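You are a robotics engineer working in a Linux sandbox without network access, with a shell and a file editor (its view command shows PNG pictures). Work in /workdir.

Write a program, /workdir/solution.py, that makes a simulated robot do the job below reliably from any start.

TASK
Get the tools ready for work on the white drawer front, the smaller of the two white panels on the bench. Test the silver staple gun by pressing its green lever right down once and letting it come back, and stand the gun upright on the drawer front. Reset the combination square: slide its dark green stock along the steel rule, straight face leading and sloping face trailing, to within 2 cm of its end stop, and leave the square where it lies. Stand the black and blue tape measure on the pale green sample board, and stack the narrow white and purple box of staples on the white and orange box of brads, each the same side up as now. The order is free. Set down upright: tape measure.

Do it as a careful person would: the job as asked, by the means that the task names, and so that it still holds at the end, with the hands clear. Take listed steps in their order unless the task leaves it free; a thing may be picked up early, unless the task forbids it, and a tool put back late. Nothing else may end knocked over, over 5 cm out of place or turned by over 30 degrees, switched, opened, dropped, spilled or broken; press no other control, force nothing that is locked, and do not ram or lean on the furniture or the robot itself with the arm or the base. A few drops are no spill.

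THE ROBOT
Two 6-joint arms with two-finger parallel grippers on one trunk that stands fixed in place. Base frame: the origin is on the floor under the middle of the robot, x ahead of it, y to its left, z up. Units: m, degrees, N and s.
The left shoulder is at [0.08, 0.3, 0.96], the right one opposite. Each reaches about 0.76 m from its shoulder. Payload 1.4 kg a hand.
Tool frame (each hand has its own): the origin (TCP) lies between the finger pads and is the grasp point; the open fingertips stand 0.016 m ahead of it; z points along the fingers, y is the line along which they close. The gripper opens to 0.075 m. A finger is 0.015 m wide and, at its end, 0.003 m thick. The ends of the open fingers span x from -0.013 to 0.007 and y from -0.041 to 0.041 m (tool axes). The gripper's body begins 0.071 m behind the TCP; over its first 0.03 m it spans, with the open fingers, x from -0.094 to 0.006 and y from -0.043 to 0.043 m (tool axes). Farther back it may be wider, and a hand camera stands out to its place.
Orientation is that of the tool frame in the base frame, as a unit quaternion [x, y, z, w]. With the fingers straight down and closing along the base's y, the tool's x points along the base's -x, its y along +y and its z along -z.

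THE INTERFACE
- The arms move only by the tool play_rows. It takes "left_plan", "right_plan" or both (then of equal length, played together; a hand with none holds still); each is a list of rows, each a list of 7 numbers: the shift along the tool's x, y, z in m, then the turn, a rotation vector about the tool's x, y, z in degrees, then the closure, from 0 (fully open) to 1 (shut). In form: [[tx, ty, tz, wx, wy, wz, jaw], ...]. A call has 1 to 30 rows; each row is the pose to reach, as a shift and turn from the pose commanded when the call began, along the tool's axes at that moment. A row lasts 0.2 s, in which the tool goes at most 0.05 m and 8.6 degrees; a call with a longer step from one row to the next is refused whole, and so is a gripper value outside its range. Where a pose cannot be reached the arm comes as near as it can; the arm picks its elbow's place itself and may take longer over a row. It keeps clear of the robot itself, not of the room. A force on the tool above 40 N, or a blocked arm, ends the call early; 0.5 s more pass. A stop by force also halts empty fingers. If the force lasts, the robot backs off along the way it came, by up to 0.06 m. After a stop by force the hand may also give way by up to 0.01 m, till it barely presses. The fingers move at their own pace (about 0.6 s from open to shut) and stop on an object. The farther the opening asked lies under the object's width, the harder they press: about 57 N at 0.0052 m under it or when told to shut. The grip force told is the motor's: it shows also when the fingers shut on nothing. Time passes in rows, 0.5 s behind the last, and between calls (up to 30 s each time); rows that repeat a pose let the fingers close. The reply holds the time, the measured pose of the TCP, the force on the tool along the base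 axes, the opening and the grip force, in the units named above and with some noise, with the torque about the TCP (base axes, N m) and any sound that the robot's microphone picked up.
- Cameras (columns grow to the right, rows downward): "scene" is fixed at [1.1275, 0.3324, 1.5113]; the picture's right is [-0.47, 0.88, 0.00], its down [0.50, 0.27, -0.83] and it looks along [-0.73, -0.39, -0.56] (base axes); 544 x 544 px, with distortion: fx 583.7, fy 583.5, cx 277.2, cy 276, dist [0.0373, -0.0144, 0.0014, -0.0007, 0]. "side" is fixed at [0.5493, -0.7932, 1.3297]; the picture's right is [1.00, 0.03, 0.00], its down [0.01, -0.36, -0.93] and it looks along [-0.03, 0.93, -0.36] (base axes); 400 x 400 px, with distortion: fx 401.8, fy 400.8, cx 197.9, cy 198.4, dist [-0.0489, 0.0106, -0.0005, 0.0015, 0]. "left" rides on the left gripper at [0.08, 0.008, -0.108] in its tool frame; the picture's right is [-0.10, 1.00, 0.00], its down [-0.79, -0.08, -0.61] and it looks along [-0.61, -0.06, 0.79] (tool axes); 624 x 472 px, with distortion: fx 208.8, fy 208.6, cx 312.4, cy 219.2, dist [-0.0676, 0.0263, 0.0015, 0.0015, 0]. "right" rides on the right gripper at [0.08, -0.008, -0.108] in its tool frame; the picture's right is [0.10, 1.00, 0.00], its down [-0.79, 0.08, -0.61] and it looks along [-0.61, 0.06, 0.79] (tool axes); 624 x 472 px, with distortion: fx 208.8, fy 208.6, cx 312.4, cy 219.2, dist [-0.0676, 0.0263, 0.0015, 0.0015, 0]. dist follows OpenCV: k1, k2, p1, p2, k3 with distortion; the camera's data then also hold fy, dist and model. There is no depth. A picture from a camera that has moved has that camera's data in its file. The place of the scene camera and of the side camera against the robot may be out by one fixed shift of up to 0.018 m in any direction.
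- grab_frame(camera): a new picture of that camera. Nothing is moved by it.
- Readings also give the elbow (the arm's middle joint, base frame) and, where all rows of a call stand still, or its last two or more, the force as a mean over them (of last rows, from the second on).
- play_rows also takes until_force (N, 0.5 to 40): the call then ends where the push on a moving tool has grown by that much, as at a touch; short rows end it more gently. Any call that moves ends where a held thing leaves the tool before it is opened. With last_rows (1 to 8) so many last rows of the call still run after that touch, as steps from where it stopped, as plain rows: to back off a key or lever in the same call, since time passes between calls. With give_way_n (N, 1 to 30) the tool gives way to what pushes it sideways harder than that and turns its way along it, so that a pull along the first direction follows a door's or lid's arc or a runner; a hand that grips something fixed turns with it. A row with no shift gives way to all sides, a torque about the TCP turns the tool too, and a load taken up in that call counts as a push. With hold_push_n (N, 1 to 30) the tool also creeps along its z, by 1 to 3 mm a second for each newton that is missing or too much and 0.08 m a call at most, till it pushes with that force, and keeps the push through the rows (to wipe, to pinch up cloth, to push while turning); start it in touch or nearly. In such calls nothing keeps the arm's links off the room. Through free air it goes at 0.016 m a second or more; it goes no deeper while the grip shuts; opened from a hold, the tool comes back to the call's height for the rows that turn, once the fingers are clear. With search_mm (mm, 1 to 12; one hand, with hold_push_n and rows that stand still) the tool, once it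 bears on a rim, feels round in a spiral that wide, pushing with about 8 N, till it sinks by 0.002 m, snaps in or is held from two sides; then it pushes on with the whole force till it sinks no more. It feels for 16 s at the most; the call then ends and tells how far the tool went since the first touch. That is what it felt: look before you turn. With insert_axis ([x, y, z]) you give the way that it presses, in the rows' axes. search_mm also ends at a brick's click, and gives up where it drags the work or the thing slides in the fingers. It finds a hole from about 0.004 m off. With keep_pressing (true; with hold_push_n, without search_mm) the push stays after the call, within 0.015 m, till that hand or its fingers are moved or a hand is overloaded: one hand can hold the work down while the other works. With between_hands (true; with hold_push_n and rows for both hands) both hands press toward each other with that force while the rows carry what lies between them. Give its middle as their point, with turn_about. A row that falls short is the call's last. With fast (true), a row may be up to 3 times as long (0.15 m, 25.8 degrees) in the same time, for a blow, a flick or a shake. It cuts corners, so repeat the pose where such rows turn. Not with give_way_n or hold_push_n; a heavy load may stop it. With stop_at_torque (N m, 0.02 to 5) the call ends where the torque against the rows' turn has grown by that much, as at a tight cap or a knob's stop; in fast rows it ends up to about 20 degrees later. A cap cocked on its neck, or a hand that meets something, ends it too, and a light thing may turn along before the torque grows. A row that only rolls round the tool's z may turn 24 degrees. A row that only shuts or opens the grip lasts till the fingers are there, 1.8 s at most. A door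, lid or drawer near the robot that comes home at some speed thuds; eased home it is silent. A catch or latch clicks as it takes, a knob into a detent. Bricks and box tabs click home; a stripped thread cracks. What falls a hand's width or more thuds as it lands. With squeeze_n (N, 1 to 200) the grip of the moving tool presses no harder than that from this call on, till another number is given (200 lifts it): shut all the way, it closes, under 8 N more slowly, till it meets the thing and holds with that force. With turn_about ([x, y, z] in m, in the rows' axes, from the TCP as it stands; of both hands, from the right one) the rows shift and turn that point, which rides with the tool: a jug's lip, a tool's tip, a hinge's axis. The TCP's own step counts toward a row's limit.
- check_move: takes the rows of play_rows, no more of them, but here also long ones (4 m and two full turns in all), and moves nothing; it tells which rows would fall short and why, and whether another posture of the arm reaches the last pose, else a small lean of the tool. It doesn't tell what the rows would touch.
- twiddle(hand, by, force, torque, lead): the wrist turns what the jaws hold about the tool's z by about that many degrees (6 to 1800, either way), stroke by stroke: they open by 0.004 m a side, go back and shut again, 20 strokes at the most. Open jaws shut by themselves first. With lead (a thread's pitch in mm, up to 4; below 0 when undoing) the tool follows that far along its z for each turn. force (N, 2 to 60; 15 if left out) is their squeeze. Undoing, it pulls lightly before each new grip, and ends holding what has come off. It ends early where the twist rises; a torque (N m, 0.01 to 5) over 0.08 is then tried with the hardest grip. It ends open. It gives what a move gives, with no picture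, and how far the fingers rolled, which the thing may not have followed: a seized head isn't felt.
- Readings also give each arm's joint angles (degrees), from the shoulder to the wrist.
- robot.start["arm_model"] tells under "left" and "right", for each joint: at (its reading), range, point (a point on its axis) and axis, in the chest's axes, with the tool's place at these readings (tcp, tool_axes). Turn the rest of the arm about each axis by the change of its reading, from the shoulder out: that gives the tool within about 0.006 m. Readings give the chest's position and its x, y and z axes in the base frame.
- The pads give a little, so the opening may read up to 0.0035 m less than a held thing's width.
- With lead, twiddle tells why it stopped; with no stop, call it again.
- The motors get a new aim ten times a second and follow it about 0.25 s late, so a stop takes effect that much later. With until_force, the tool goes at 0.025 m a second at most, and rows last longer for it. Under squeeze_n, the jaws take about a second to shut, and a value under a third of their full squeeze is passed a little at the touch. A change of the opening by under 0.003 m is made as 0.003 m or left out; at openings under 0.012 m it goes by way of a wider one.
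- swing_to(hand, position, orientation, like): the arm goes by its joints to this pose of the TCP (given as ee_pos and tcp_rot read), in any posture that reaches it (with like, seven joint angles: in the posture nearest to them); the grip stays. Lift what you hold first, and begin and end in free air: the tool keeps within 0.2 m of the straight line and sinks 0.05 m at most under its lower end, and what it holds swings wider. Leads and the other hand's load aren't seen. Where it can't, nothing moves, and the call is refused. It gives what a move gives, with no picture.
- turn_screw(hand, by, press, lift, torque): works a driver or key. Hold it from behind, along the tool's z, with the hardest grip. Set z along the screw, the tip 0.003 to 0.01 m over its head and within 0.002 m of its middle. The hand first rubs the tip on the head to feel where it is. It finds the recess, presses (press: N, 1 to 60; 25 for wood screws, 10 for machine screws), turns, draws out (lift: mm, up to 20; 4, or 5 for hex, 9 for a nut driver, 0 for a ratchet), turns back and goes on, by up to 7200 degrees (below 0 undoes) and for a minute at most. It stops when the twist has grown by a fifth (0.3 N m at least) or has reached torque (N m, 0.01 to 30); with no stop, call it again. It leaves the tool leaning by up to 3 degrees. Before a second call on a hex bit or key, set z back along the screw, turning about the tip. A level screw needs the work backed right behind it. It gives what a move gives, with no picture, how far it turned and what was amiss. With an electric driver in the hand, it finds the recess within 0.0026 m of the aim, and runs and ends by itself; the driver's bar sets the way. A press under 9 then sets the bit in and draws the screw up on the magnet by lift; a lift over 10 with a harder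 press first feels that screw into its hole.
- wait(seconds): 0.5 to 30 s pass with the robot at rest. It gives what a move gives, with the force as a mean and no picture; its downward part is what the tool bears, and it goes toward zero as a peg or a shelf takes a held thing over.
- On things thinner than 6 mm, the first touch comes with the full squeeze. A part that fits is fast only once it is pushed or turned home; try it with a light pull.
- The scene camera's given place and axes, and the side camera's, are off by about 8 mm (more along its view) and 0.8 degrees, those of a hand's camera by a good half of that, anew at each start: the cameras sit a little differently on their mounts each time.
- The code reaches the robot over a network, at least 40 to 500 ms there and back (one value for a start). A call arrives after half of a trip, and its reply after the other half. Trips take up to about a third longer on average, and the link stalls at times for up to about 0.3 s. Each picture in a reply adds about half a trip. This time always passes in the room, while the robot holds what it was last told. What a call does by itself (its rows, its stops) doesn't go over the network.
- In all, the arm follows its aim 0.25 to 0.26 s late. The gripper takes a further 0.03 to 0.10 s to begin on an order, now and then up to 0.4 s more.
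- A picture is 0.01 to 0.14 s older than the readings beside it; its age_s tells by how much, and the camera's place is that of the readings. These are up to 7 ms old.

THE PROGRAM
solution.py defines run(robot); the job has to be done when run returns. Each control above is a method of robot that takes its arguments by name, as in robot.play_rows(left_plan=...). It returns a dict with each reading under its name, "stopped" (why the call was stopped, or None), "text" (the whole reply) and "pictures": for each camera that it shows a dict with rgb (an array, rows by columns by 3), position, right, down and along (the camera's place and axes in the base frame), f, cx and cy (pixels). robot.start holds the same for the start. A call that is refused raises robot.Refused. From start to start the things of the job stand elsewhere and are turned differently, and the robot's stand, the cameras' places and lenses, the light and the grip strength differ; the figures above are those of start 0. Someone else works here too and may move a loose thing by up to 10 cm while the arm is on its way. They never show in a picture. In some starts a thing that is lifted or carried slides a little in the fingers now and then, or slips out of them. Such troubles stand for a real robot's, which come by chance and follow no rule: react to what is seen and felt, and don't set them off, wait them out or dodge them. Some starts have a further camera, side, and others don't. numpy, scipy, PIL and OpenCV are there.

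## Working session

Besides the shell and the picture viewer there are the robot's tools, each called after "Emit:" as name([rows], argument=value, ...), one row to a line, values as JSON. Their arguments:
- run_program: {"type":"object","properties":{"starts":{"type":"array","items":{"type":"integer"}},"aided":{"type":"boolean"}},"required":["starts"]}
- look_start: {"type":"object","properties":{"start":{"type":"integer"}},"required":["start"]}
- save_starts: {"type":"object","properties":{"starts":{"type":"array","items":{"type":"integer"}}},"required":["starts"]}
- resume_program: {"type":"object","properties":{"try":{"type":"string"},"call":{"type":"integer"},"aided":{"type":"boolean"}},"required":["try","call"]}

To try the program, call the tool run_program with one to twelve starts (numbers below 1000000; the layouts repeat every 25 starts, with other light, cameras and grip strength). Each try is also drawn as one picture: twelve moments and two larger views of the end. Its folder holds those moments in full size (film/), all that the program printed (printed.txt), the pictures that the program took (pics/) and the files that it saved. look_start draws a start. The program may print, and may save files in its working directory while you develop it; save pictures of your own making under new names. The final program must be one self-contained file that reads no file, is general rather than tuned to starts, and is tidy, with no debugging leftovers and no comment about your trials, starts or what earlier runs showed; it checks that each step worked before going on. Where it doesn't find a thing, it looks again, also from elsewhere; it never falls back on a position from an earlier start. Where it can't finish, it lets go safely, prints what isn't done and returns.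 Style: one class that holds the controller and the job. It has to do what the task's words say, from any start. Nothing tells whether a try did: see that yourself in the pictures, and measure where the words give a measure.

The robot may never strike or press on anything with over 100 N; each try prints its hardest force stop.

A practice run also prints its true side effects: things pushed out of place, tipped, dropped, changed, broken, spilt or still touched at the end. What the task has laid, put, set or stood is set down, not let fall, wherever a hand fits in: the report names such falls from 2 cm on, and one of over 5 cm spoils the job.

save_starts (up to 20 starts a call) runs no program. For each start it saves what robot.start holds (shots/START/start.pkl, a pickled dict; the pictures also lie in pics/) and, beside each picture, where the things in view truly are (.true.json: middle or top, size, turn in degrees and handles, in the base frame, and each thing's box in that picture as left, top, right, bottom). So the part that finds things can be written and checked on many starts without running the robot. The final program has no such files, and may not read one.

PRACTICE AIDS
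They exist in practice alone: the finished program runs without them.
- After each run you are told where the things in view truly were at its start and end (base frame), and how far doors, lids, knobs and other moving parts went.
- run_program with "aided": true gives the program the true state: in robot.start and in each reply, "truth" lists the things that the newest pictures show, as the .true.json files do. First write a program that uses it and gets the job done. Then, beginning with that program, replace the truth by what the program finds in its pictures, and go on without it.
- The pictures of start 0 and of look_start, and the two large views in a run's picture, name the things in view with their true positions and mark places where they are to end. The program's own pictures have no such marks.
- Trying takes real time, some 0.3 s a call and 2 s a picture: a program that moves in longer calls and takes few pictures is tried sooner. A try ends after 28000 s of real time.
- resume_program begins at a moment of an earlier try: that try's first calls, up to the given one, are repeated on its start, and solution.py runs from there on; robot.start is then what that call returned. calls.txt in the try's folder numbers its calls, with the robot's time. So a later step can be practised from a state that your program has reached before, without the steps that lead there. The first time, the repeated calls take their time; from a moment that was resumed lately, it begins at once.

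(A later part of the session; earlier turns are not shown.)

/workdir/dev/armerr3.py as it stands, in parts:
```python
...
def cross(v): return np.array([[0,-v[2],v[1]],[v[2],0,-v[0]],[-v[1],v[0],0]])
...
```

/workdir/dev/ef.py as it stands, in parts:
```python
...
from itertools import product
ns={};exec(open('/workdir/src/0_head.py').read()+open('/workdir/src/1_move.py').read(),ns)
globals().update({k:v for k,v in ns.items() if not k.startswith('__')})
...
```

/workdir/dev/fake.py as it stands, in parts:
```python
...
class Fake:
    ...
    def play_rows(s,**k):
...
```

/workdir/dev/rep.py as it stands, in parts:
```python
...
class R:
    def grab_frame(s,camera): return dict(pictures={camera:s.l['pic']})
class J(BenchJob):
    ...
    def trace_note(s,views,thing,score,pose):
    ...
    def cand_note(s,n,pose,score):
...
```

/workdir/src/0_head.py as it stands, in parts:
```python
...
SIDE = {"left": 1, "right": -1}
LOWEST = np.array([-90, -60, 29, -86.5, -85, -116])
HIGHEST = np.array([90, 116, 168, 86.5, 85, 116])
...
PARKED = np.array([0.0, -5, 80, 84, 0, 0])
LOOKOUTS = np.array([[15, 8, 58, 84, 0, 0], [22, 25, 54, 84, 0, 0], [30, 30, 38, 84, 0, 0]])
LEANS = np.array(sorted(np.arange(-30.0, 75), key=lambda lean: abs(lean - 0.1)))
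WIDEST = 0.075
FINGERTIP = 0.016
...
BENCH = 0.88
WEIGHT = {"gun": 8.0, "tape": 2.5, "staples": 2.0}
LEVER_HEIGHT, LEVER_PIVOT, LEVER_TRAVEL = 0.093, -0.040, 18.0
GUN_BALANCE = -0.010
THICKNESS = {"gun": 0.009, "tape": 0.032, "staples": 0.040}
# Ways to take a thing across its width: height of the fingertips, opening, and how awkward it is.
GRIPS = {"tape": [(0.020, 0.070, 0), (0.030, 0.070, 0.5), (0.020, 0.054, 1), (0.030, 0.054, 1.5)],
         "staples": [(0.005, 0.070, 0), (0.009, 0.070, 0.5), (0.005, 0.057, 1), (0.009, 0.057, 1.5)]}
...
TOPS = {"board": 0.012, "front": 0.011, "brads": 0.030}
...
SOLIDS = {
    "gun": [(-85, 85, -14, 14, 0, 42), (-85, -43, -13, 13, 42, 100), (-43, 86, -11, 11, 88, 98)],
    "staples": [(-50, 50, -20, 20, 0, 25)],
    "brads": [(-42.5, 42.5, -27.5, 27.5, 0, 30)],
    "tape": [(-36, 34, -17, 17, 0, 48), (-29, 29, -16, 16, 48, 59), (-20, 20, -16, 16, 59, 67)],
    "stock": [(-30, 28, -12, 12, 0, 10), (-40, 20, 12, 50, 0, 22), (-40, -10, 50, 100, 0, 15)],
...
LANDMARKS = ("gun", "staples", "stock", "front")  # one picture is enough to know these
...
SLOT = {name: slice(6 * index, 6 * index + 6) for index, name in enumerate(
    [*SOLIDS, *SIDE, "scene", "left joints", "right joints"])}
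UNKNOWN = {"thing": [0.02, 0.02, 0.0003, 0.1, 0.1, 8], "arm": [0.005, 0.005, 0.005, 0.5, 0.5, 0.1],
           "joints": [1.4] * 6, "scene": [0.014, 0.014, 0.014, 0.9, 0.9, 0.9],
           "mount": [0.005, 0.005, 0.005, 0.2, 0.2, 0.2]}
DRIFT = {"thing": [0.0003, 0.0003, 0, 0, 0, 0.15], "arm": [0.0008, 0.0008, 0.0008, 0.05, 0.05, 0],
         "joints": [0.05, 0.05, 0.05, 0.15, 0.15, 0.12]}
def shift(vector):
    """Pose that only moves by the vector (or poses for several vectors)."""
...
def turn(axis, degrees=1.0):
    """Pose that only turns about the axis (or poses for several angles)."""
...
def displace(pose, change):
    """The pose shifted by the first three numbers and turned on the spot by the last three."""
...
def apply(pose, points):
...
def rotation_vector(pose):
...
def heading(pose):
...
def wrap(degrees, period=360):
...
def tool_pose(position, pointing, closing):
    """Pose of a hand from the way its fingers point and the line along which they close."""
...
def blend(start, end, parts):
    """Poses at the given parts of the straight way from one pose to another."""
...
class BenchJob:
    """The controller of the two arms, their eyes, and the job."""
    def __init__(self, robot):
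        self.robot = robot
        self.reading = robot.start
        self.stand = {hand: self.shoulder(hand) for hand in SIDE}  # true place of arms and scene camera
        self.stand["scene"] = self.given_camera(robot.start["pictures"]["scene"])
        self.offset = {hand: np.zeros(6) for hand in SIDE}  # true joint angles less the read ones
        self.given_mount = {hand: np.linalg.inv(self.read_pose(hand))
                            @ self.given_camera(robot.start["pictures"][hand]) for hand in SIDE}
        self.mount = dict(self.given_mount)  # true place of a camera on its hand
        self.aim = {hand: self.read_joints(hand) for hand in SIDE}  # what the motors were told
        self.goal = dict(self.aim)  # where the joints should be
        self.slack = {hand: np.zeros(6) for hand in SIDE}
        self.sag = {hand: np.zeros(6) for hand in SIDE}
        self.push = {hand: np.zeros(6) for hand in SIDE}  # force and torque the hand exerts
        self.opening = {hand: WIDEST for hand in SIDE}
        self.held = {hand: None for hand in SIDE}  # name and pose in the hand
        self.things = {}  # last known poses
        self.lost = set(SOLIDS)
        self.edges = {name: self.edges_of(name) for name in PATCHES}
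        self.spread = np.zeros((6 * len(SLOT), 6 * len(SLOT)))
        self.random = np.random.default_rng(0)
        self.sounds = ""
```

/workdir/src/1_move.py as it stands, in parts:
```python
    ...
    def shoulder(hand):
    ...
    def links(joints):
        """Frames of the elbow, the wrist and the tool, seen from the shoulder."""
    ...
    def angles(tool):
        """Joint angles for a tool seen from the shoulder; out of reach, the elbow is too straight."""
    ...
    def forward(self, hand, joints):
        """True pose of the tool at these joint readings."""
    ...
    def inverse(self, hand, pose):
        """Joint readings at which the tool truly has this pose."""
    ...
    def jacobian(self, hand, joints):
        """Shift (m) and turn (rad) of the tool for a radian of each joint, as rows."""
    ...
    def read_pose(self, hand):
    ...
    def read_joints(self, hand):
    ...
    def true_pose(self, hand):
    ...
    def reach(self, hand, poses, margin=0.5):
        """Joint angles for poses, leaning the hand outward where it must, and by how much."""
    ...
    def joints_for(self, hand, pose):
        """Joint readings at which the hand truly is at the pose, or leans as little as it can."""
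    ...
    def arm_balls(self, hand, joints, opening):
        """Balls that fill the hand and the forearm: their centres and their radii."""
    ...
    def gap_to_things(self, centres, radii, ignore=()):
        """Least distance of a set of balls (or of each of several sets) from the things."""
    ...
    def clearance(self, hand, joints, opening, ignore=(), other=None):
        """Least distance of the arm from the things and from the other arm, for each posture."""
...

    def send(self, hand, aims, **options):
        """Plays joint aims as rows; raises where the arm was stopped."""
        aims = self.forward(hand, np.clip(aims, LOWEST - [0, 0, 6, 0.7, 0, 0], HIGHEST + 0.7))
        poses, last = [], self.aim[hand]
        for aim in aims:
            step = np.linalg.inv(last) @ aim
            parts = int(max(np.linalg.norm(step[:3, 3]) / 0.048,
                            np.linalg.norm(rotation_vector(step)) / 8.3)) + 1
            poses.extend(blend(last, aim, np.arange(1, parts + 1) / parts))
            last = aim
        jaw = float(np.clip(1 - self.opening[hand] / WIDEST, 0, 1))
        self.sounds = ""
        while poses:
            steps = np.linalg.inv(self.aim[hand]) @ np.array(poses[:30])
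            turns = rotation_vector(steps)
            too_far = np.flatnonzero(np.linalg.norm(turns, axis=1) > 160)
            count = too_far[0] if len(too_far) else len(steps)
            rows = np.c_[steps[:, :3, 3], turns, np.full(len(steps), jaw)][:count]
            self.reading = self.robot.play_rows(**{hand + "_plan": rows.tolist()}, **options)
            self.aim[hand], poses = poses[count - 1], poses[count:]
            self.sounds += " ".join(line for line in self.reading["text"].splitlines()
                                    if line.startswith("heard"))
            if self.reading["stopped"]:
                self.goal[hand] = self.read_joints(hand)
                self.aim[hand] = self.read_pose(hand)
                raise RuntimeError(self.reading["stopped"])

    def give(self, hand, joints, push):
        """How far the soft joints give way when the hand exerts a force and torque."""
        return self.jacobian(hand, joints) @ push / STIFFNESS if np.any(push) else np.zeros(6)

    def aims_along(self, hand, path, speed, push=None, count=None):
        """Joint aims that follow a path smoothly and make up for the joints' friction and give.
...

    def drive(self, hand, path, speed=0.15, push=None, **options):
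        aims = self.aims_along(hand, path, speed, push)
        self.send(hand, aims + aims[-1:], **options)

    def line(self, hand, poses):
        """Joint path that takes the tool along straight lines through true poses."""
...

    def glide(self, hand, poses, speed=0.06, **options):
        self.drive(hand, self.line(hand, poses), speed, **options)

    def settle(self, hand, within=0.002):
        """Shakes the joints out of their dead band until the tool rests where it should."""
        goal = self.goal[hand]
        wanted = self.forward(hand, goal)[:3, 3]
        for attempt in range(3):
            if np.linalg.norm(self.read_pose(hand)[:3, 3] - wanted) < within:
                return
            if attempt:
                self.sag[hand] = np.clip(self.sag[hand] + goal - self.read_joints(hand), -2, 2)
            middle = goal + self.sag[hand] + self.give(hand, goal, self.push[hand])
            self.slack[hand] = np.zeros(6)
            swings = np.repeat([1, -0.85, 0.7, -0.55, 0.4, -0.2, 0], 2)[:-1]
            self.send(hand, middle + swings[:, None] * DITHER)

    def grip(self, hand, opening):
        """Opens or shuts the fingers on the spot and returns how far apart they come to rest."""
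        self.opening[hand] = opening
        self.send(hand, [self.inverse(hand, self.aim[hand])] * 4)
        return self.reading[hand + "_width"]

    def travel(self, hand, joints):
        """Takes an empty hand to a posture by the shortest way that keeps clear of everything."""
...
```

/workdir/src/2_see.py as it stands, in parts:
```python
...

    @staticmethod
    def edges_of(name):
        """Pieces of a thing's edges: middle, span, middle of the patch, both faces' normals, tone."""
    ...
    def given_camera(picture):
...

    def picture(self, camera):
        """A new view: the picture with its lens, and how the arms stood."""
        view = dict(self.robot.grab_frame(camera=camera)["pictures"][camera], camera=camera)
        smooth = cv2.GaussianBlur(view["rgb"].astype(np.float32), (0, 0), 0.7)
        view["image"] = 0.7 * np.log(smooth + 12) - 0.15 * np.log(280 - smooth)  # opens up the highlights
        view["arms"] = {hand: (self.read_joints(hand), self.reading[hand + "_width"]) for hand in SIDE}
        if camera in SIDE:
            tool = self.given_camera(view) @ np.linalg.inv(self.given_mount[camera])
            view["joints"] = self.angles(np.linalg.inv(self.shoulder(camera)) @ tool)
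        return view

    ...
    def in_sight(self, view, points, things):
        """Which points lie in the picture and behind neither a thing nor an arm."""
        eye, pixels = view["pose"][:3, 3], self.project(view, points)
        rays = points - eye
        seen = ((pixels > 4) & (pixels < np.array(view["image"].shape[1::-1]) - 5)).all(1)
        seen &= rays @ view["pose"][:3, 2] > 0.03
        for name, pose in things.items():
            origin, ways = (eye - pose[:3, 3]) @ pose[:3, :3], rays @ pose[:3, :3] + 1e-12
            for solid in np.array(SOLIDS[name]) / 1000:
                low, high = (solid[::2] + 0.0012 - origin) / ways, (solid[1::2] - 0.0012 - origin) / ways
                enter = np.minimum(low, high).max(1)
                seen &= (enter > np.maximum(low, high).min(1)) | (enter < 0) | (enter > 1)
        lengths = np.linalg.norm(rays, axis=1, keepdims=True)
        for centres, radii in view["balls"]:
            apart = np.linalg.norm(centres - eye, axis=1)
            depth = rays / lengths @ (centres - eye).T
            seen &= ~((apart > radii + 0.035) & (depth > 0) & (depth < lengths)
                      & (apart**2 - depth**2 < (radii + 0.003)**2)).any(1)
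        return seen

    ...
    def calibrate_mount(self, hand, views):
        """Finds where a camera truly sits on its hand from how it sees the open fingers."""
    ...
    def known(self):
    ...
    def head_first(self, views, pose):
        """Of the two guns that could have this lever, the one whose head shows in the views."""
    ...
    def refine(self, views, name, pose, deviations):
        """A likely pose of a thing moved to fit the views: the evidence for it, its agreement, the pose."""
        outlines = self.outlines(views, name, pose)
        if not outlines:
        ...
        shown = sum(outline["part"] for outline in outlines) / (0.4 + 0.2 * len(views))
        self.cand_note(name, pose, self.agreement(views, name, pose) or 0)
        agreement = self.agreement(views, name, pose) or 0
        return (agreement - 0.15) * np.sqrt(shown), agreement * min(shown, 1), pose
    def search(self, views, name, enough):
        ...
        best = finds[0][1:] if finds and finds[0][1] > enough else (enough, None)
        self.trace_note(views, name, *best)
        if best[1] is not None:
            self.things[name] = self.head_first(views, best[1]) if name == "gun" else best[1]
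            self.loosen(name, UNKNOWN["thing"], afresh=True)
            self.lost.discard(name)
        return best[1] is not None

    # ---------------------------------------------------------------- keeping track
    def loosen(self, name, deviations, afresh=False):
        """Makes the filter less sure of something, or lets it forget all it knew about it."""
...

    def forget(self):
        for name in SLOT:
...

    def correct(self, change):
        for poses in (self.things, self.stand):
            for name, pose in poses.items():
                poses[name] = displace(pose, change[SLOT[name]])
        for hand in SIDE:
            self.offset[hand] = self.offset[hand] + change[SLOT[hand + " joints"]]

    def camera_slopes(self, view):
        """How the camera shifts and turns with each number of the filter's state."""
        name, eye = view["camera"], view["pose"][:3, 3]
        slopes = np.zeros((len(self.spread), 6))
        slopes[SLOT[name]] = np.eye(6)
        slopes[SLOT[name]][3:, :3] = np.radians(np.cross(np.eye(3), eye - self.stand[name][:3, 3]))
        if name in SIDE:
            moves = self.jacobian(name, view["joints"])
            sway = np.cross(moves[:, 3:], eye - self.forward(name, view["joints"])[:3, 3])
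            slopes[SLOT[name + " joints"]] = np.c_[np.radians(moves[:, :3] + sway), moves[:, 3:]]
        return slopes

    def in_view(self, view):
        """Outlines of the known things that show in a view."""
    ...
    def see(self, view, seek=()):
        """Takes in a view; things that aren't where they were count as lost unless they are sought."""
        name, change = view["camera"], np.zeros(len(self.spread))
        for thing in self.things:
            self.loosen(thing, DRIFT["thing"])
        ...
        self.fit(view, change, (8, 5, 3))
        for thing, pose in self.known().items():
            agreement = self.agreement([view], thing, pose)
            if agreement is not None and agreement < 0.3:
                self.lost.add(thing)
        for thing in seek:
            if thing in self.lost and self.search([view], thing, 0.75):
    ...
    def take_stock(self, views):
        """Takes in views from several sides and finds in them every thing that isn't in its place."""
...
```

```bash
cd /workdir; python3 - <<'E'
import re
p='src/1_move.py';s=open(p).read()
a=s.index('    def send(self');b=s.index('    def give(self')
s=s[:a]+'''    def send(self, hand, aims):
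        """Plays joint aims as rows; raises where the arm was stopped."""
        aims = np.clip(aims, LOWEST - [0, 0, 6, 0.7, 0, 0], HIGHEST + 0.7)
        poses = [self.links(self.aim[hand])[-1]]
        for pose in self.links(aims)[-1]:
            step = np.linalg.inv(poses[-1]) @ pose
            parts = int(max(np.linalg.norm(step[:3, 3]) / 0.048, np.linalg.norm(rotation_vector(step)) / 8.3)) + 1
            poses.extend(blend(poses[-1], pose, np.arange(1, parts + 1) / parts))
        jaw = float(np.clip(1 - self.opening[hand] / WIDEST, 0, 1))
        while len(poses) > 1:
            steps = np.linalg.inv(poses[0]) @ np.array(poses[1:31])
            turns = rotation_vector(steps)
            count = np.cumprod(np.linalg.norm(turns, axis=1) < 160).sum()
            rows = np.c_[steps[:, :3, 3], turns, np.full(len(steps), jaw)][:count]
            self.reading = self.robot.play_rows(**{hand + "_plan": rows.tolist()})
            self.thuds += "heard: thud" in self.reading["text"]
            poses = poses[count:]
            if self.reading["stopped"]:
                self.halt(hand, self.reading["stopped"])
        self.aim[hand] = aims[-1]

    def halt(self, hand, reason):
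        """Takes the arm's present posture as its aim and breaks off the step."""
        self.aim[hand] = self.goal[hand] = self.read_joints(hand)
        self.slack[hand], self.push[hand] = np.zeros(6), np.zeros(6)
        raise RuntimeError(reason)

'''+s[b:]
s=s.replace('''    def drive(self, hand, path, speed=0.15, push=None, **options):
        aims = self.aims_along(hand, path, speed, push)
        self.send(hand, aims + aims[-1:], **options)
''','''    def drive(self, hand, path, speed, push=None):
        aims = self.aims_along(hand, path, speed, push)
        self.send(hand, aims + aims[-1:])
        if np.abs(self.read_joints(hand) - self.goal[hand]).max() > 6:
            self.halt(hand, f"the {hand} arm fell short")
''')
s=s.replace('''    def glide(self, hand, poses, speed=0.06, **options):
        self.drive(hand, self.line(hand, poses), speed, **options)
''','''    def glide(self, hand, poses, speed=0.06, push=None):
        self.drive(hand, self.line(hand, poses), speed, push)
''')
s=s.replace("np.linalg.norm(self.read_pose(hand)[:3, 3] - wanted) < within","np.linalg.norm(self.true_pose(hand)[:3, 3] - wanted) < within")
s=s.replace("[self.inverse(hand, self.aim[hand])] * 4","[self.aim[hand]] * 4")
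open(p,'w').write(s)

p='src/0_head.py';s=open(p).read()
s=s.replace('''        self.stand = {hand: self.shoulder(hand) for hand in SIDE}  # true place of arms and scene camera
        self.stand["scene"] = self.given_camera(robot.start["pictures"]["scene"])
''','''        self.stand = {hand: self.shoulder(hand) for hand in SIDE}  # true place of the shoulder
''')
s=s.replace('''        self.held = {hand: None for hand in SIDE}  # name and pose in the hand
''','''        self.held = {}  # for a hand: the thing's name, its pose in the hand, and how to give it back
''')
s=s.replace('''        self.sounds = ""
''','''        self.thuds = 0
        self.gun_tested = False
        self.forget()
''')
s=s.replace('[*SOLIDS, *SIDE, "scene", "left joints", "right joints"]','[*SOLIDS, *SIDE, "left joints", "right joints"]')
s=s.replace('''           "joints": [1.4] * 6, "scene": [0.014, 0.014, 0.014, 0.9, 0.9, 0.9],
           "mount": [0.005, 0.005, 0.005, 0.2, 0.2, 0.2]}
''','''           "joints": [1.4] * 6, "mount": [0.005, 0.005, 0.005, 0.2, 0.2, 0.2]}
NUDGE = np.array([0.005, 0.005, 0.0003, 0.1, 0.1, 4])  # how far a thing may be off after it was handled
''')
open(p,'w').write(s)

p='src/2_see.py';s=open(p).read()
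a=s.index('    def picture(self');b=s.index('    @staticmethod\n    def project')
s=s[:a]+'''    def picture(self, hand):
        """A new view from a hand's camera: the picture with its lens, and how the arms stood."""
        view = dict(self.robot.grab_frame(camera=hand)["pictures"][hand], hand=hand)
        smooth = cv2.GaussianBlur(view["rgb"].astype(np.float32), (0, 0), 0.7)
        view["image"] = 0.7 * np.log(smooth + 12) - 0.15 * np.log(280 - smooth)  # opens up the highlights
        view["arms"] = {arm: (self.read_joints(arm), self.reading[arm + "_width"]) for arm in SIDE}
        tool = self.given_camera(view) @ np.linalg.inv(self.given_mount[hand])
        view["joints"] = self.angles(np.linalg.inv(self.shoulder(hand)) @ tool)
        return view

    def place_camera(self, view):
        """Brings a view's camera, and what blocks it, to where they are now thought to be."""
        view["pose"] = self.forward(view["hand"], view["joints"]) @ self.mount[view["hand"]]
        view["balls"] = [self.arm_balls(hand, *view["arms"][hand]) for hand in SIDE]
        view["held"] = {name: self.true_pose(hand) @ in_hand for hand, (name, in_hand, *_) in self.held.items()}

'''+s[b:]
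s=s.replace("        for name, pose in things.items():\n            origin, ways","        for name, pose in {**things, **view[\"held\"]}.items():\n            origin, ways")
a=s.index('    def correct(self');b=s.index('    def in_view(self')
s=s[:a]+'''    def correct(self, change):
        for poses in (self.things, self.stand):
            for name, pose in poses.items():
                poses[name] = displace(pose, change[SLOT[name]])
        for hand in SIDE:
            self.offset[hand] = self.offset[hand] + change[SLOT[hand + " joints"]]

    def camera_slopes(self, view):
        """How the camera shifts and turns with each number of the filter's state."""
        hand, eye = view["hand"], view["pose"][:3, 3]
        slopes = np.zeros((len(self.spread), 6))
        slopes[SLOT[hand]] = np.eye(6)
        slopes[SLOT[hand]][3:, :3] = np.radians(np.cross(np.eye(3), eye - self.stand[hand][:3, 3]))
        moves = self.jacobian(hand, view["joints"])
        sway = np.cross(moves[:, 3:], eye - self.forward(hand, view["joints"])[:3, 3])
        slopes[SLOT[hand + " joints"]] = np.c_[np.radians(moves[:, :3] + sway), moves[:, 3:]]
        return slopes

'''+s[b:]
s=s.replace('''        name, change = view["camera"], np.zeros(len(self.spread))
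''','''        change = np.zeros(len(self.spread))
''').replace('''        if name in SIDE:
            self.loosen(name, DRIFT["arm"])
            self.loosen(name + " joints", DRIFT["joints"])
''','''        self.loosen(view["hand"], DRIFT["arm"])
        self.loosen(view["hand"] + " joints", DRIFT["joints"])
''')
s=s.replace('''        for thing, pose in self.known().items():
            agreement = self.agreement([view], thing, pose)
            if agreement is not None and agreement < 0.3:
                self.lost.add(thing)
''','''        for thing, pose in self.things.items():
            agreement = self.agreement([view], thing, pose)
            if agreement is not None and agreement < 0.3:
                self.lost.add(thing)
            elif agreement is not None and agreement > 0.65:
                self.lost.discard(thing)
''')
s=s.replace('''        self.cand_note(name, pose, self.agreement(views, name, pose) or 0)
''','').replace('''        self.trace_note(views, name, *best)
''','')
s=s.replace('''        if best[1] is not None:
            self.things[name] = self.head_first(views, best[1]) if name == "gun" else best[1]
            self.loosen(name, UNKNOWN["thing"], afresh=True)
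            self.lost.discard(name)
        return best[1] is not None
''','''        if best[1] is not None:
            self.expect(name, self.head_first(views, best[1]) if name == "gun" else best[1], UNKNOWN["thing"])
        return best[1] is not None
''')
s=s.replace('''    def forget(self):''','''    def expect(self, name, pose, deviations=NUDGE):
        self.things[name] = pose
        self.loosen(name, deviations, afresh=True)
        self.lost.discard(name)

    def forget(self):''')
s+='''
    def survey(self, swing=0):
        """Looks over the bench with each hand in turn, from lookouts swung inward by an angle."""
        views = []
        for hand in ("right", "left"):
            self.opening[hand] = WIDEST
            for lookout in LOOKOUTS:
                self.travel(hand, np.r_[-SIDE[hand] * (lookout[0] + swing), lookout[1:]])
                views.append(self.picture(hand))
            self.travel(hand, PARKED)
        if len(self.known()) < 3:
            self.lost = set(SOLIDS)
            self.forget()
            for hand in SIDE:
                self.calibrate_mount(hand, [view for view in views if view["hand"] == hand])
            for view in views:
                self.see(view, LANDMARKS)
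            self.forget()
            for view in views:
                self.see(view)
        self.take_stock(views)
        self.take_stock(views)

    def inspect(self, hand, name):
        """Looks at a thing from nearby to correct its place; raises if it is gone from there."""
        view = self.picture(hand)
        self.loosen(name, NUDGE / 5)
        self.see(view)
        agreement = self.agreement([view], name, self.things[name])
        if agreement is not None and agreement < 0.5:
            pose = self.refine([view], name, self.things[name], NUDGE)[-1]
            if (self.agreement([view], name, pose) or 0) > max(0.6, agreement + 0.15):
                self.expect(name, pose)
                self.see(view)
        if name in self.lost:
            raise RuntimeError(f"the {name} isn't where it was")
'''
open(p,'w').write(s)
E
cat > src/3_job.py <<'E'

    # ---------------------------------------------------------------- taking and setting down

    def home_in(self, hand, name, poses, opening):
        """Takes the open fingers through poses in a thing's frame and looks at the thing from each."""
        planned = self.things[name]
        self.opening[hand] = opening
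        self.travel(hand, self.joints_for(hand, planned @ poses[0]))
        for pose in poses[1:]:
            self.inspect(hand, name)
            if np.linalg.norm((self.things[name] - planned)[:3, 3]) > 0.015:
                raise RuntimeError(f"the {name} has moved")
            self.glide(hand, self.things[name] @ pose, 0.05)
        self.settle(hand)
        self.inspect(hand, name)
        pose = self.things[name] @ poses[-1]
        if np.linalg.norm((self.true_pose(hand) - pose)[:3, 3]) > 0.002:
            self.glide(hand, pose, 0.04)
            self.settle(hand)

    def shut_on(self, hand, name):
        opening = self.opening[hand]
        if abs(self.grip(hand, 0) - THICKNESS[name]) > 0.006:
            self.grip(hand, opening)
            raise RuntimeError(f"the fingers didn't close on the {name}")

    def take(self, hand, name):
        opening = self.opening[hand]
        self.shut_on(hand, name)
        origin = self.things.pop(name)
        in_hand = np.linalg.inv(self.true_pose(hand)) @ origin
        if name != "gun":  # the pads draw a light thing to their middle and square it up
            across = in_hand[:3, 1]
            in_hand = turn(np.degrees(np.cross(across, np.sign(across[1]) * Y))) @ in_hand
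            in_hand[1, 3] = 0
        self.held[hand] = name, in_hand, origin, opening

    def bearing(self, hand):
        """Force and torque with which the hand carries what it holds."""
        name, in_hand, *_ = self.held[hand]
        tool = self.true_pose(hand)
        middle = apply(tool @ in_hand, [GUN_BALANCE if name == "gun" else 0, 0, 0.03])
        force = WEIGHT[name] * Z
        return np.r_[force, np.cross(middle - tool[:3, 3], force)]

    def carry(self, hand, pose, speed=0.06, push=None):
        """Takes the held thing straight to a pose of its own."""
        self.glide(hand, pose @ np.linalg.inv(self.held[hand][1]), speed, push)
        self.check_hold(hand)

    def check_hold(self, hand):
        name = self.held[hand][0]
        if self.reading[hand + "_width"] < THICKNESS[name] - 0.006:
            raise RuntimeError(f"the {name} slipped out of the fingers")

    def set_down(self, hand, place):
        """Lowers the held thing until the place bears it, and lets go."""
        self.carry(hand, shift(0.004 * Z) @ place, 0.03)
        self.carry(hand, shift(-0.002 * Z) @ place, 0.02, np.zeros(6))
        self.let_go(hand, place)

    def let_go(self, hand, place):
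        name, _, _, opening = self.held.pop(hand)
        self.expect(name, place)
        self.grip(hand, opening)

    def withdraw(self, hand):
        """Draws the hand back from where it worked and parks it; what it holds goes back first."""
        if hand in self.held:
            name, in_hand, origin, _ = self.held[hand]
            here = self.true_pose(hand) @ in_hand
            if self.reading[hand + "_width"] < THICKNESS[name] - 0.006:
                del self.held[hand]
                self.expect(name, shift([*here[:2, 3], BENCH]) @ turn(Z, heading(here)), UNKNOWN["thing"])
            else:
                height = max(here[2, 3], origin[2, 3] + 0.015)
                self.carry(hand, shift((height - here[2, 3]) * Z) @ here, 0.04, self.bearing(hand))
                self.carry(hand, shift((height - origin[2, 3]) * Z) @ origin)
                self.set_down(hand, origin)
        if np.abs(self.goal[hand] - PARKED).max() > 1:
            pose = self.forward(hand, self.goal[hand])
            if pose[2, 3] < BENCH + 0.15:
                self.glide(hand, shift(0.004 * Z) @ pose @ shift(-0.06 * Z), 0.05, np.zeros(6))
            self.travel(hand, PARKED)

    # ---------------------------------------------------------------- moving a small thing

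    def gap_of_load(self, name, poses):
        """Least distance of a carried thing from the others, for each of its poses."""
        x0, x1, y0, y1 = np.array(SOLIDS[name][0][:4]) / 1000
        points = [(x, y, 0) for x in np.linspace(x0, x1, 7) for y in (y0, y1)]
        return self.gap_to_things(apply(poses, points), 0, (name, "bench"))

    def plan_transfer(self, name, places, costs):
        """Cheapest way to take a thing to one of the places: cost, hand, grasp, opening, place, lift."""
        start = self.things[name]
        options = []
        for hand, side, tilt, (height, opening, awkward) in product(
                SIDE, (1, -1), np.arange(-52.5, 53, 7.5), GRIPS[name]):
            pointing = apply(turn(Y, tilt), -Z)
            middle = height + FINGERTIP * (1 if name == "tape" else -pointing[2])
            grasp = tool_pose(middle * Z, pointing, side * Y) @ shift(0.002 * X)
            (pick,), (lean,) = self.reach(hand, start @ grasp, 2)
            if lean > 10 or self.room(pick) < 2:
                continue
            ends = self.inverse(hand, shift([[[0, 0, 0]], [[0, 0, 0.015]]]) @ places @ grasp)
            room = self.room(ends).min(0)
            cost = (costs + awkward + abs(tilt) / 45 + lean / 4 + np.maximum(10 - room, 0) / 5
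                    + max(8 - self.room(pick), 0) / 10 + np.abs(ends[0, :, 4]) / 90
                    + np.abs(wrap(heading(places) - heading(start))) / 120
                    + np.abs(ends[0, :, 5] - pick[5]) / 240)
            cost[room < 1] = np.inf
            options += [(cost[i], hand, grasp, opening, places[i], np.array([pick, ends[0, i]]))
                        for i in np.argsort(cost)[:3] if room[i] > 1]
        best = (np.inf,)
        for cost, hand, grasp, opening, place, ends in sorted(options, key=lambda option: option[0]):
            if cost > best[0]:
                break
            level = blend(start, shift((start[2, 3] - place[2, 3]) * Z) @ place, np.linspace(0, 1, 12))
            lifts = max(place[2, 3] - start[2, 3], 0) + np.array([0.015, 0.03, 0.045, 0.06, 0.085])
            lift = next((lift for lift in lifts if self.gap_of_load(name, shift(lift * Z) @ level).min() > 0.008),
                        lifts[-1])
            way, leans = self.reach(hand, shift(lift * Z) @ level @ grasp)
            if np.abs(np.diff(way, axis=0)).max() > 35 or self.room(way).min() < 0 or leans.max() > 20:
                continue
            gap = self.clearance(hand, np.vstack([ends, way]), opening,
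                                 (name, "bench", "board", "brads", "rule")).min()
            low = self.clearance(hand, ends, opening, (name,)).min()
            cost += (leans.max() / 20 + max(0.015 - gap, 0) / 0.004 + max(0.003 - low, 0) / 0.001
                     + 60 * (lift - lifts[0]))
            if gap > 0.002 and cost < best[0]:
                best = cost, hand, grasp, opening, place, lift
        return best

    def relay_places(self, name, target):
        """Free places on the bench between a thing and where it has to go, with their costs."""
        start, row = self.things[name], max(self.things["board"][0, 3] - 0.1, target[0, 3] - 0.1)
        places = np.array([shift([row + x, y, BENCH]) @ turn(Z, angle)
                           for x in (0, 0.015) for angle in range(0, 360, 30)
                           for y in np.linspace(start[1, 3], target[1, 3], 12)])
        ends = np.linspace(-0.035, 0.035, 5)[:, None] * X + 0.01 * Z
        free = self.gap_to_things(apply(places, ends), 0.02, (name, "bench")) > 0.02
        costs = 20 * np.abs(places[:, 1, 3] - target[1, 3]) + np.abs(wrap(heading(places) - 90, 180)) / 45
        return places, np.where(free, costs, np.inf)

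    def move_thing(self, name, support, spots, costs):
        """Puts a thing on one of the spots of its support, or first on the bench if that is too far."""
        places = self.things[support] @ spots
        plan = self.plan_transfer(name, places, costs)
        if plan[0] > 4.5:
            relay = self.plan_transfer(name, *self.relay_places(name, places[0]))
            if relay[0] < plan[0] + 3:
                self.transfer(name, None, *relay[1:])
                plan = self.plan_transfer(name, self.things[support] @ spots, costs)
        if plan[0] == np.inf:
            raise RuntimeError(f"there is no way to move the {name}")
        self.transfer(name, support, *plan[1:])

    def transfer(self, name, support, hand, grasp, opening, place, lift):
        spot = np.linalg.inv(self.things[support or "board"]) @ place
        self.home_in(hand, name, grasp @ shift(np.outer([-0.065, -0.035, 0], Z)), opening)
        start = self.things[name]
        self.take(hand, name)
        self.carry(hand, shift(0.004 * Z) @ start, push=self.bearing(hand))
        self.carry(hand, shift(lift * Z) @ start, 0.05)
        for part in (0.7, 1):
            above = shift((start[2, 3] + lift - place[2, 3]) * Z) @ place
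            self.carry(hand, blend(shift(lift * Z) @ start, above, [part])[0], 0.08)
            if support:
                self.inspect(hand, support)
                place = self.things[support] @ spot
        self.carry(hand, shift(0.012 * Z) @ place, 0.04)
        self.settle(hand)
        self.set_down(hand, place)
        self.withdraw(hand)

    # ---------------------------------------------------------------- the steps of the job

    def test_gun(self):
        """Pinches the end of the lever, so the gun can't tip, and presses until it fires."""
        hand, arm = "right", 0.120
        end = np.array([LEVER_PIVOT + arm, 0, LEVER_HEIGHT])
        for lean in range(40):
            pointing = apply(turn(X, lean), -Z)
            grasp = tool_pose(end - 0.009 * pointing / -pointing[2], pointing, Y)
            if self.room(self.inverse(hand, shift(0.006 * Z) @ self.things["gun"] @ grasp)) > 1:
                break
        self.home_in(hand, "gun", grasp @ shift(np.outer([-0.05, -0.025, 0], Z)), 0.06)
        self.shut_on(hand, "lever")
        start, thuds = self.true_pose(hand), self.thuds
        self.goal[hand] = self.read_joints(hand)
        inward, axis = -self.things["gun"][:3, 0], self.things["gun"][:3, 1]

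        def pressed(drop):
            angle = min(drop / 0.052, 1) * LEVER_TRAVEL
            return displace(start, np.r_[arm * (1 - np.cos(np.radians(angle))) * inward - drop * Z,
                                         1.1 * angle * axis])

        last, drop = 4, 0
        try:
            for force in (8, 12, 16, 19, 21.5, 23, 24, 25, 26, 27, 28, 29):
                fired = self.thuds > thuds and drop > 0.035
                aim = np.clip(drop + (0.001 if fired else 0.002) * (force - last), 0, 0.06)
                push = np.r_[force * (0.3 * min(aim / 0.052, 1) * inward - Z), 0.65 * min(force / 12, 1) * axis]
                self.glide(hand, pressed(aim), 0.04, push)
                last, drop = force, start[2, 3] - self.true_pose(hand)[2, 3]
                if fired or np.abs(self.aim[hand] - self.read_joints(hand)).max() > 9.6:
                    break
        finally:
            self.gun_tested = drop > 0.044 or drop > 0.035 and self.thuds > thuds
            self.glide(hand, [pressed(drop / 2), start], 0.04, np.zeros(6))
            self.grip(hand, 0.06)
            self.expect("gun", self.things["gun"])
        self.withdraw(hand)

    def stand_gun(self):
        """Takes the gun by its lever with a level hand and stands it in the drawer front's panel."""
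        hand, opening = "right", 0.036
        options = []
        for along, slant in product((-0.005, 0.002, 0.009, 0.016), range(-5, 21, 5)):
            pointing = apply(turn(Z, slant), Y)
            grasp = tool_pose([GUN_BALANCE + along, 0, LEVER_HEIGHT] + 0.018 * pointing, pointing, Z)
            way = self.inverse(hand, self.things["gun"] @ grasp @ shift(np.outer([0, -0.02, -0.04, -0.06], Z)))
            gap = self.clearance(hand, way, opening).min()
            aside = self.clearance(hand, way, opening, ("gun",)).min()
            cost = 1000 * (max(0.010 - gap, 0) + max(0.018 - aside, 0) / 2) + abs(slant - 5) / 5 + 200 * abs(along)
            options.append((cost, grasp))
        grasp = min(options, key=lambda option: option[0])[1]
        way_in = [shift(up * Z) @ grasp @ turn(X, dip) @ shift(-back * Z)
                  for up, dip, back in ((0.006, 10, 0.075), (0.003, 5, 0.05), (0, 0, 0))]
        self.home_in(hand, "gun", way_in, opening)
        start, front = self.things["gun"], self.things["front"]
        place = front @ turn(Z, 180 * (front[1, 0] > 0)) @ shift([0.05, -0.004, TOPS["front"]])
        lift = shift((BENCH + 0.033 - start[2, 3]) * Z)
        self.take(hand, "gun")
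        tool, load = np.linalg.inv(self.held[hand][1]), self.bearing(hand)
        aims = []
        for pose, push, count in ((shift(0.002 * Z) @ start, load, 4), (lift @ start, load, 3),
                                  (shift(0.021 * Z) @ place, load, 12), (shift(0.001 * Z) @ place, load, 5),
                                  (shift(-0.002 * Z) @ place, np.zeros(6), 5)):
            aims += self.aims_along(hand, self.line(hand, pose @ tool), 0, push, count)
        self.send(hand, aims + aims[-1:])
        self.check_hold(hand)
        self.let_go(hand, place)
        self.withdraw(hand)

    def stand_tape(self):
        spots = np.array([shift([x, y, TOPS["board"]]) @ turn(Z, angle) for x in (0, -0.04, 0.04)
                          for y in (0, -0.015, 0.015) for angle in range(0, 360, 15)])
        self.move_thing("tape", "board", spots, 10 * np.hypot(spots[:, 0, 3], 2 * spots[:, 1, 3]))

    def stack_boxes(self):
        spots = shift(TOPS["brads"] * Z) @ turn(Z, np.arange(0, 360, 15))
        self.move_thing("staples", "brads", spots, np.abs(wrap(heading(spots), 180)) / 45)

    def slide_left(self):
        """How far the stock is from its end stop."""
        return END_STOP + (np.linalg.inv(self.things["rule"]) @ self.things["stock"])[0, 3]

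    def reset_square(self):
        """Pins the rule with the right hand and draws the stock along with a finger of the left."""
        for lean in range(10, 60):
            pin = tool_pose([0.13, 0, 0.003], [-0.45, np.tan(np.radians(lean)), -1], -X) @ shift([-0.003, 0, -FINGERTIP])
            if self.room(self.inverse("right", shift(0.02 * Z) @ self.things["rule"] @ pin)) > 5:
                break
        for lean in range(10, 60):
            hook = (shift([0.040, 0, 0.003]) @ turn(Y, 10) @ tool_pose([0, 0, 0], np.tan(np.radians(lean)) * Y - Z, -X)
                    @ shift([-0.003, WIDEST / 2, -FINGERTIP]))
            if self.room(self.inverse("left", shift(0.02 * Z) @ self.things["stock"] @ hook)) > 5:
                break
        self.home_in("right", "rule", shift(np.outer([0.04, 0.008], Z)) @ pin, 0)
        self.glide("right", self.things["rule"] @ pin, push=np.r_[-11 * Z, 0, 0, 0])
        self.home_in("left", "stock", shift(np.outer([0.04, 0.008], Z)) @ hook, WIDEST)
        stock, way, weight = self.things["stock"], self.slide_left() - 0.006, np.r_[-2.5 * Z, 0, 0, 0]
        self.glide("left", stock @ hook, push=weight)
        self.glide("left", stock @ shift(-0.012 * X) @ hook, push=weight - np.r_[5 * stock[:3, 0], 0, 0, 0])
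        self.glide("left", stock @ shift(-(way + 0.014) * X) @ hook, 0.03)
        self.expect("stock", stock @ shift(-way * X))
        self.glide("left", stock @ shift(-(way + 0.004) * X) @ hook, push=np.zeros(6))
        self.withdraw("left")
        self.glide("right", self.things["rule"] @ pin, push=np.zeros(6))
        self.withdraw("right")

    # ---------------------------------------------------------------- the job

    def rests_on(self, name, support, within):
        """Whether a thing was seen upright on a support, no farther than this from its middle."""
        if {name, support} & self.lost:
            return False
        offset = (np.linalg.inv(self.things[support]) @ self.things[name])[:3, 3] - TOPS[support] * Z
        return (abs(offset) < [*within, 0.006]).all()

    def work_left(self):
        """The steps that aren't done: their words, the things they need, and their methods."""
        steps = [("test the staple gun", {"gun"}, self.test_gun, self.gun_tested),
                 ("stand the gun on the drawer front", {"gun", "front"}, self.stand_gun,
                  self.rests_on("gun", "front", (0.09, 0.02))),
                 ("stand the tape on the sample board", {"tape", "board"}, self.stand_tape,
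                  self.rests_on("tape", "board", (0.065, 0.03))),
                 ("stack the staples on the brads", {"staples", "brads"}, self.stack_boxes,
                  self.rests_on("staples", "brads", (0.015, 0.012))),
                 ("reset the square", {"rule", "stock"}, self.reset_square,
                  not {"rule", "stock"} & self.lost and self.slide_left() < 0.015)]
        return [step[:3] for step in steps if not step[3]]

    def look_around(self):
        """Surveys the bench, again from other places as long as something is missing."""
        for swing in (0, 14, -18):
            self.survey(swing)
            if not self.lost:
                break

    def work(self):
        for hand in SIDE:
            self.glide(hand, shift([-0.02, 0, 0.12]) @ self.read_pose(hand), 0.15)
            self.drive(hand, PARKED, 0.15)
        tried = []
        while True:
            self.look_around()
            steps = [(words, step) for words, needs, step in self.work_left()
                     if not needs & self.lost and tried.count(words) < 4]
            if not steps:
                return
            words, step = steps[0]
            tried.append(words)
            try:
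                step()
            except (RuntimeError, self.robot.Refused) as trouble:
                print(f"Trying to {words}: {trouble}.")
                for hand in SIDE:
                    self.withdraw(hand)

    def run(self):
        try:
            self.work()
        except (RuntimeError, self.robot.Refused) as trouble:
            print(f"Giving up: {trouble}.")
        left = [words for words, *_ in self.work_left()]
        print("Not done: " + "; ".join(left) + "." if left else "The tools are ready.")
E
cat > src/4_tail.py <<'E'


def run(robot):
    BenchJob(robot).run()
E
python3 - <<'E'
p='/workdir/src/0_head.py';s=open(p).read()
s=s.replace('THICKNESS = {"gun": 0.009, ','END_STOP = 0.08  # of the stock, from the middle of the rule\nTHICKNESS = {"lever": 0.0225, "gun": 0.009, ')
s=s.replace('LOOKOUTS = np.array([[15, 8, 58, 84, 0, 0], [22, 25, 54, 84, 0, 0], [30, 30, 38, 84, 0, 0]])','LOOKOUTS = np.array([[15, 8, 58, 84, 0, 0], [22, 25, 54, 84, 0, 0], [30, 30, 38, 84, 0, 0]])')
open(p,'w').write(s)
E
grep -n LOOKOUTS src/0_head.py; cat runs/016_start1/calls.txt | head -30
```

```text
29:LOOKOUTS = np.array([[15, 8, 58, 84, 0, 0], [22, 25, 54, 84, 0, 0], [30, 30, 38, 84, 0, 0]])
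1 2.0 s play_rows
2 3.8 s play_rows
3 5.8 s play_rows
4 7.6 s play_rows
5 10.0 s play_rows
6 10.2 s grab_frame
7 12.0 s play_rows
8 12.1 s grab_frame
9 14.2 s play_rows
10 14.3 s grab_frame
11 17.2 s play_rows
12 19.6 s play_rows
13 19.8 s grab_frame
14 21.7 s play_rows
15 21.8 s grab_frame
16 23.9 s play_rows
17 24.0 s grab_frame
18 26.8 s play_rows
19 26.9 s grab_frame
20 31.4 s play_rows
21 31.6 s grab_frame
22 33.4 s play_rows
23 33.5 s grab_frame
24 35.2 s play_rows
25 38.4 s play_rows
26 41.6 s play_rows
27 44.8 s play_rows
28 45.0 s grab_frame
29 46.8 s play_rows
30 48.9 s play_rows
```

```bash
cd /workdir; wc -l src/*; grep -n "def " src/3_job.py src/1_move.py | cut -c1-110; grep -n "camera\"\]\|scene\|sounds" src/[0-4]*.py
```

```text
  181 src/0_head.py
  269 src/1_move.py
  414 src/2_see.py
  339 src/3_job.py
    4 src/4_tail.py
   77 src/aided.py
 1284 total
src/3_job.py:4:    def home_in(self, hand, name, poses, opening):
src/3_job.py:21:    def shut_on(self, hand, name):
src/3_job.py:27:    def take(self, hand, name):
src/3_job.py:38:    def bearing(self, hand):
src/3_job.py:46:    def carry(self, hand, pose, speed=0.06, push=None):
src/3_job.py:51:    def check_hold(self, hand):
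src/3_job.py:56:    def set_down(self, hand, place):
src/3_job.py:62:    def let_go(self, hand, place):
src/3_job.py:67:    def withdraw(self, hand):
src/3_job.py:88:    def gap_of_load(self, name, poses):
src/3_job.py:94:    def plan_transfer(self, name, places, costs):
src/3_job.py:135:    def relay_places(self, name, target):
src/3_job.py:146:    def move_thing(self, name, support, spots, costs):
src/3_job.py:159:    def transfer(self, name, support, hand, grasp, opening, place, lift):
src/3_job.py:179:    def test_gun(self):
src/3_job.py:194:        def pressed(drop):
src/3_job.py:216:    def stand_gun(self):
src/3_job.py:247:    def stand_tape(self):
src/3_job.py:252:    def stack_boxes(self):
src/3_job.py:256:    def slide_left(self):
src/3_job.py:260:    def reset_square(self):
src/3_job.py:286:    def rests_on(self, name, support, within):
src/3_job.py:293:    def work_left(self):
src/3_job.py:306:    def look_around(self):
src/3_job.py:313:    def work(self):
src/3_job.py:333:    def run(self):
src/1_move.py:5:    def shoulder(hand):
src/1_move.py:9:    def links(joints):
src/1_move.py:19:    def angles(tool):
src/1_move.py:39:    def forward(self, hand, joints):
src/1_move.py:43:    def inverse(self, hand, pose):
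src/1_move.py:48:    def room(joints):
src/1_move.py:52:    def jacobian(self, hand, joints):
src/1_move.py:59:    def read_pose(self, hand):
src/1_move.py:64:    def read_joints(self, hand):
src/1_move.py:67:    def true_pose(self, hand):
src/1_move.py:70:    def reach(self, hand, poses, margin=0.5):
src/1_move.py:82:    def joints_for(self, hand, pose):
src/1_move.py:91:    def arm_balls(self, hand, joints, opening):
src/1_move.py:113:    def gap_to_things(self, centres, radii, ignore=()):
src/1_move.py:125:    def clearance(self, hand, joints, opening, ignore=(), other=None):
src/1_move.py:137:    def send(self, hand, aims):
src/1_move.py:158:    def halt(self, hand, reason):
src/1_move.py:164:    def give(self, hand, joints, push):
src/1_move.py:168:    def aims_along(self, hand, path, speed, push=None, count=None):
src/1_move.py:194:    def drive(self, hand, path, speed, push=None):
src/1_move.py:200:    def line(self, hand, poses):
src/1_move.py:209:    def glide(self, hand, poses, speed=0.06, push=None):
src/1_move.py:212:    def settle(self, hand, within=0.002):
src/1_move.py:226:    def grip(self, hand, opening):
src/1_move.py:232:    def travel(self, hand, joints):
src/1_move.py:234:        def above(posture, back, up):
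src/1_move.py:238:        def detours(posture):
```

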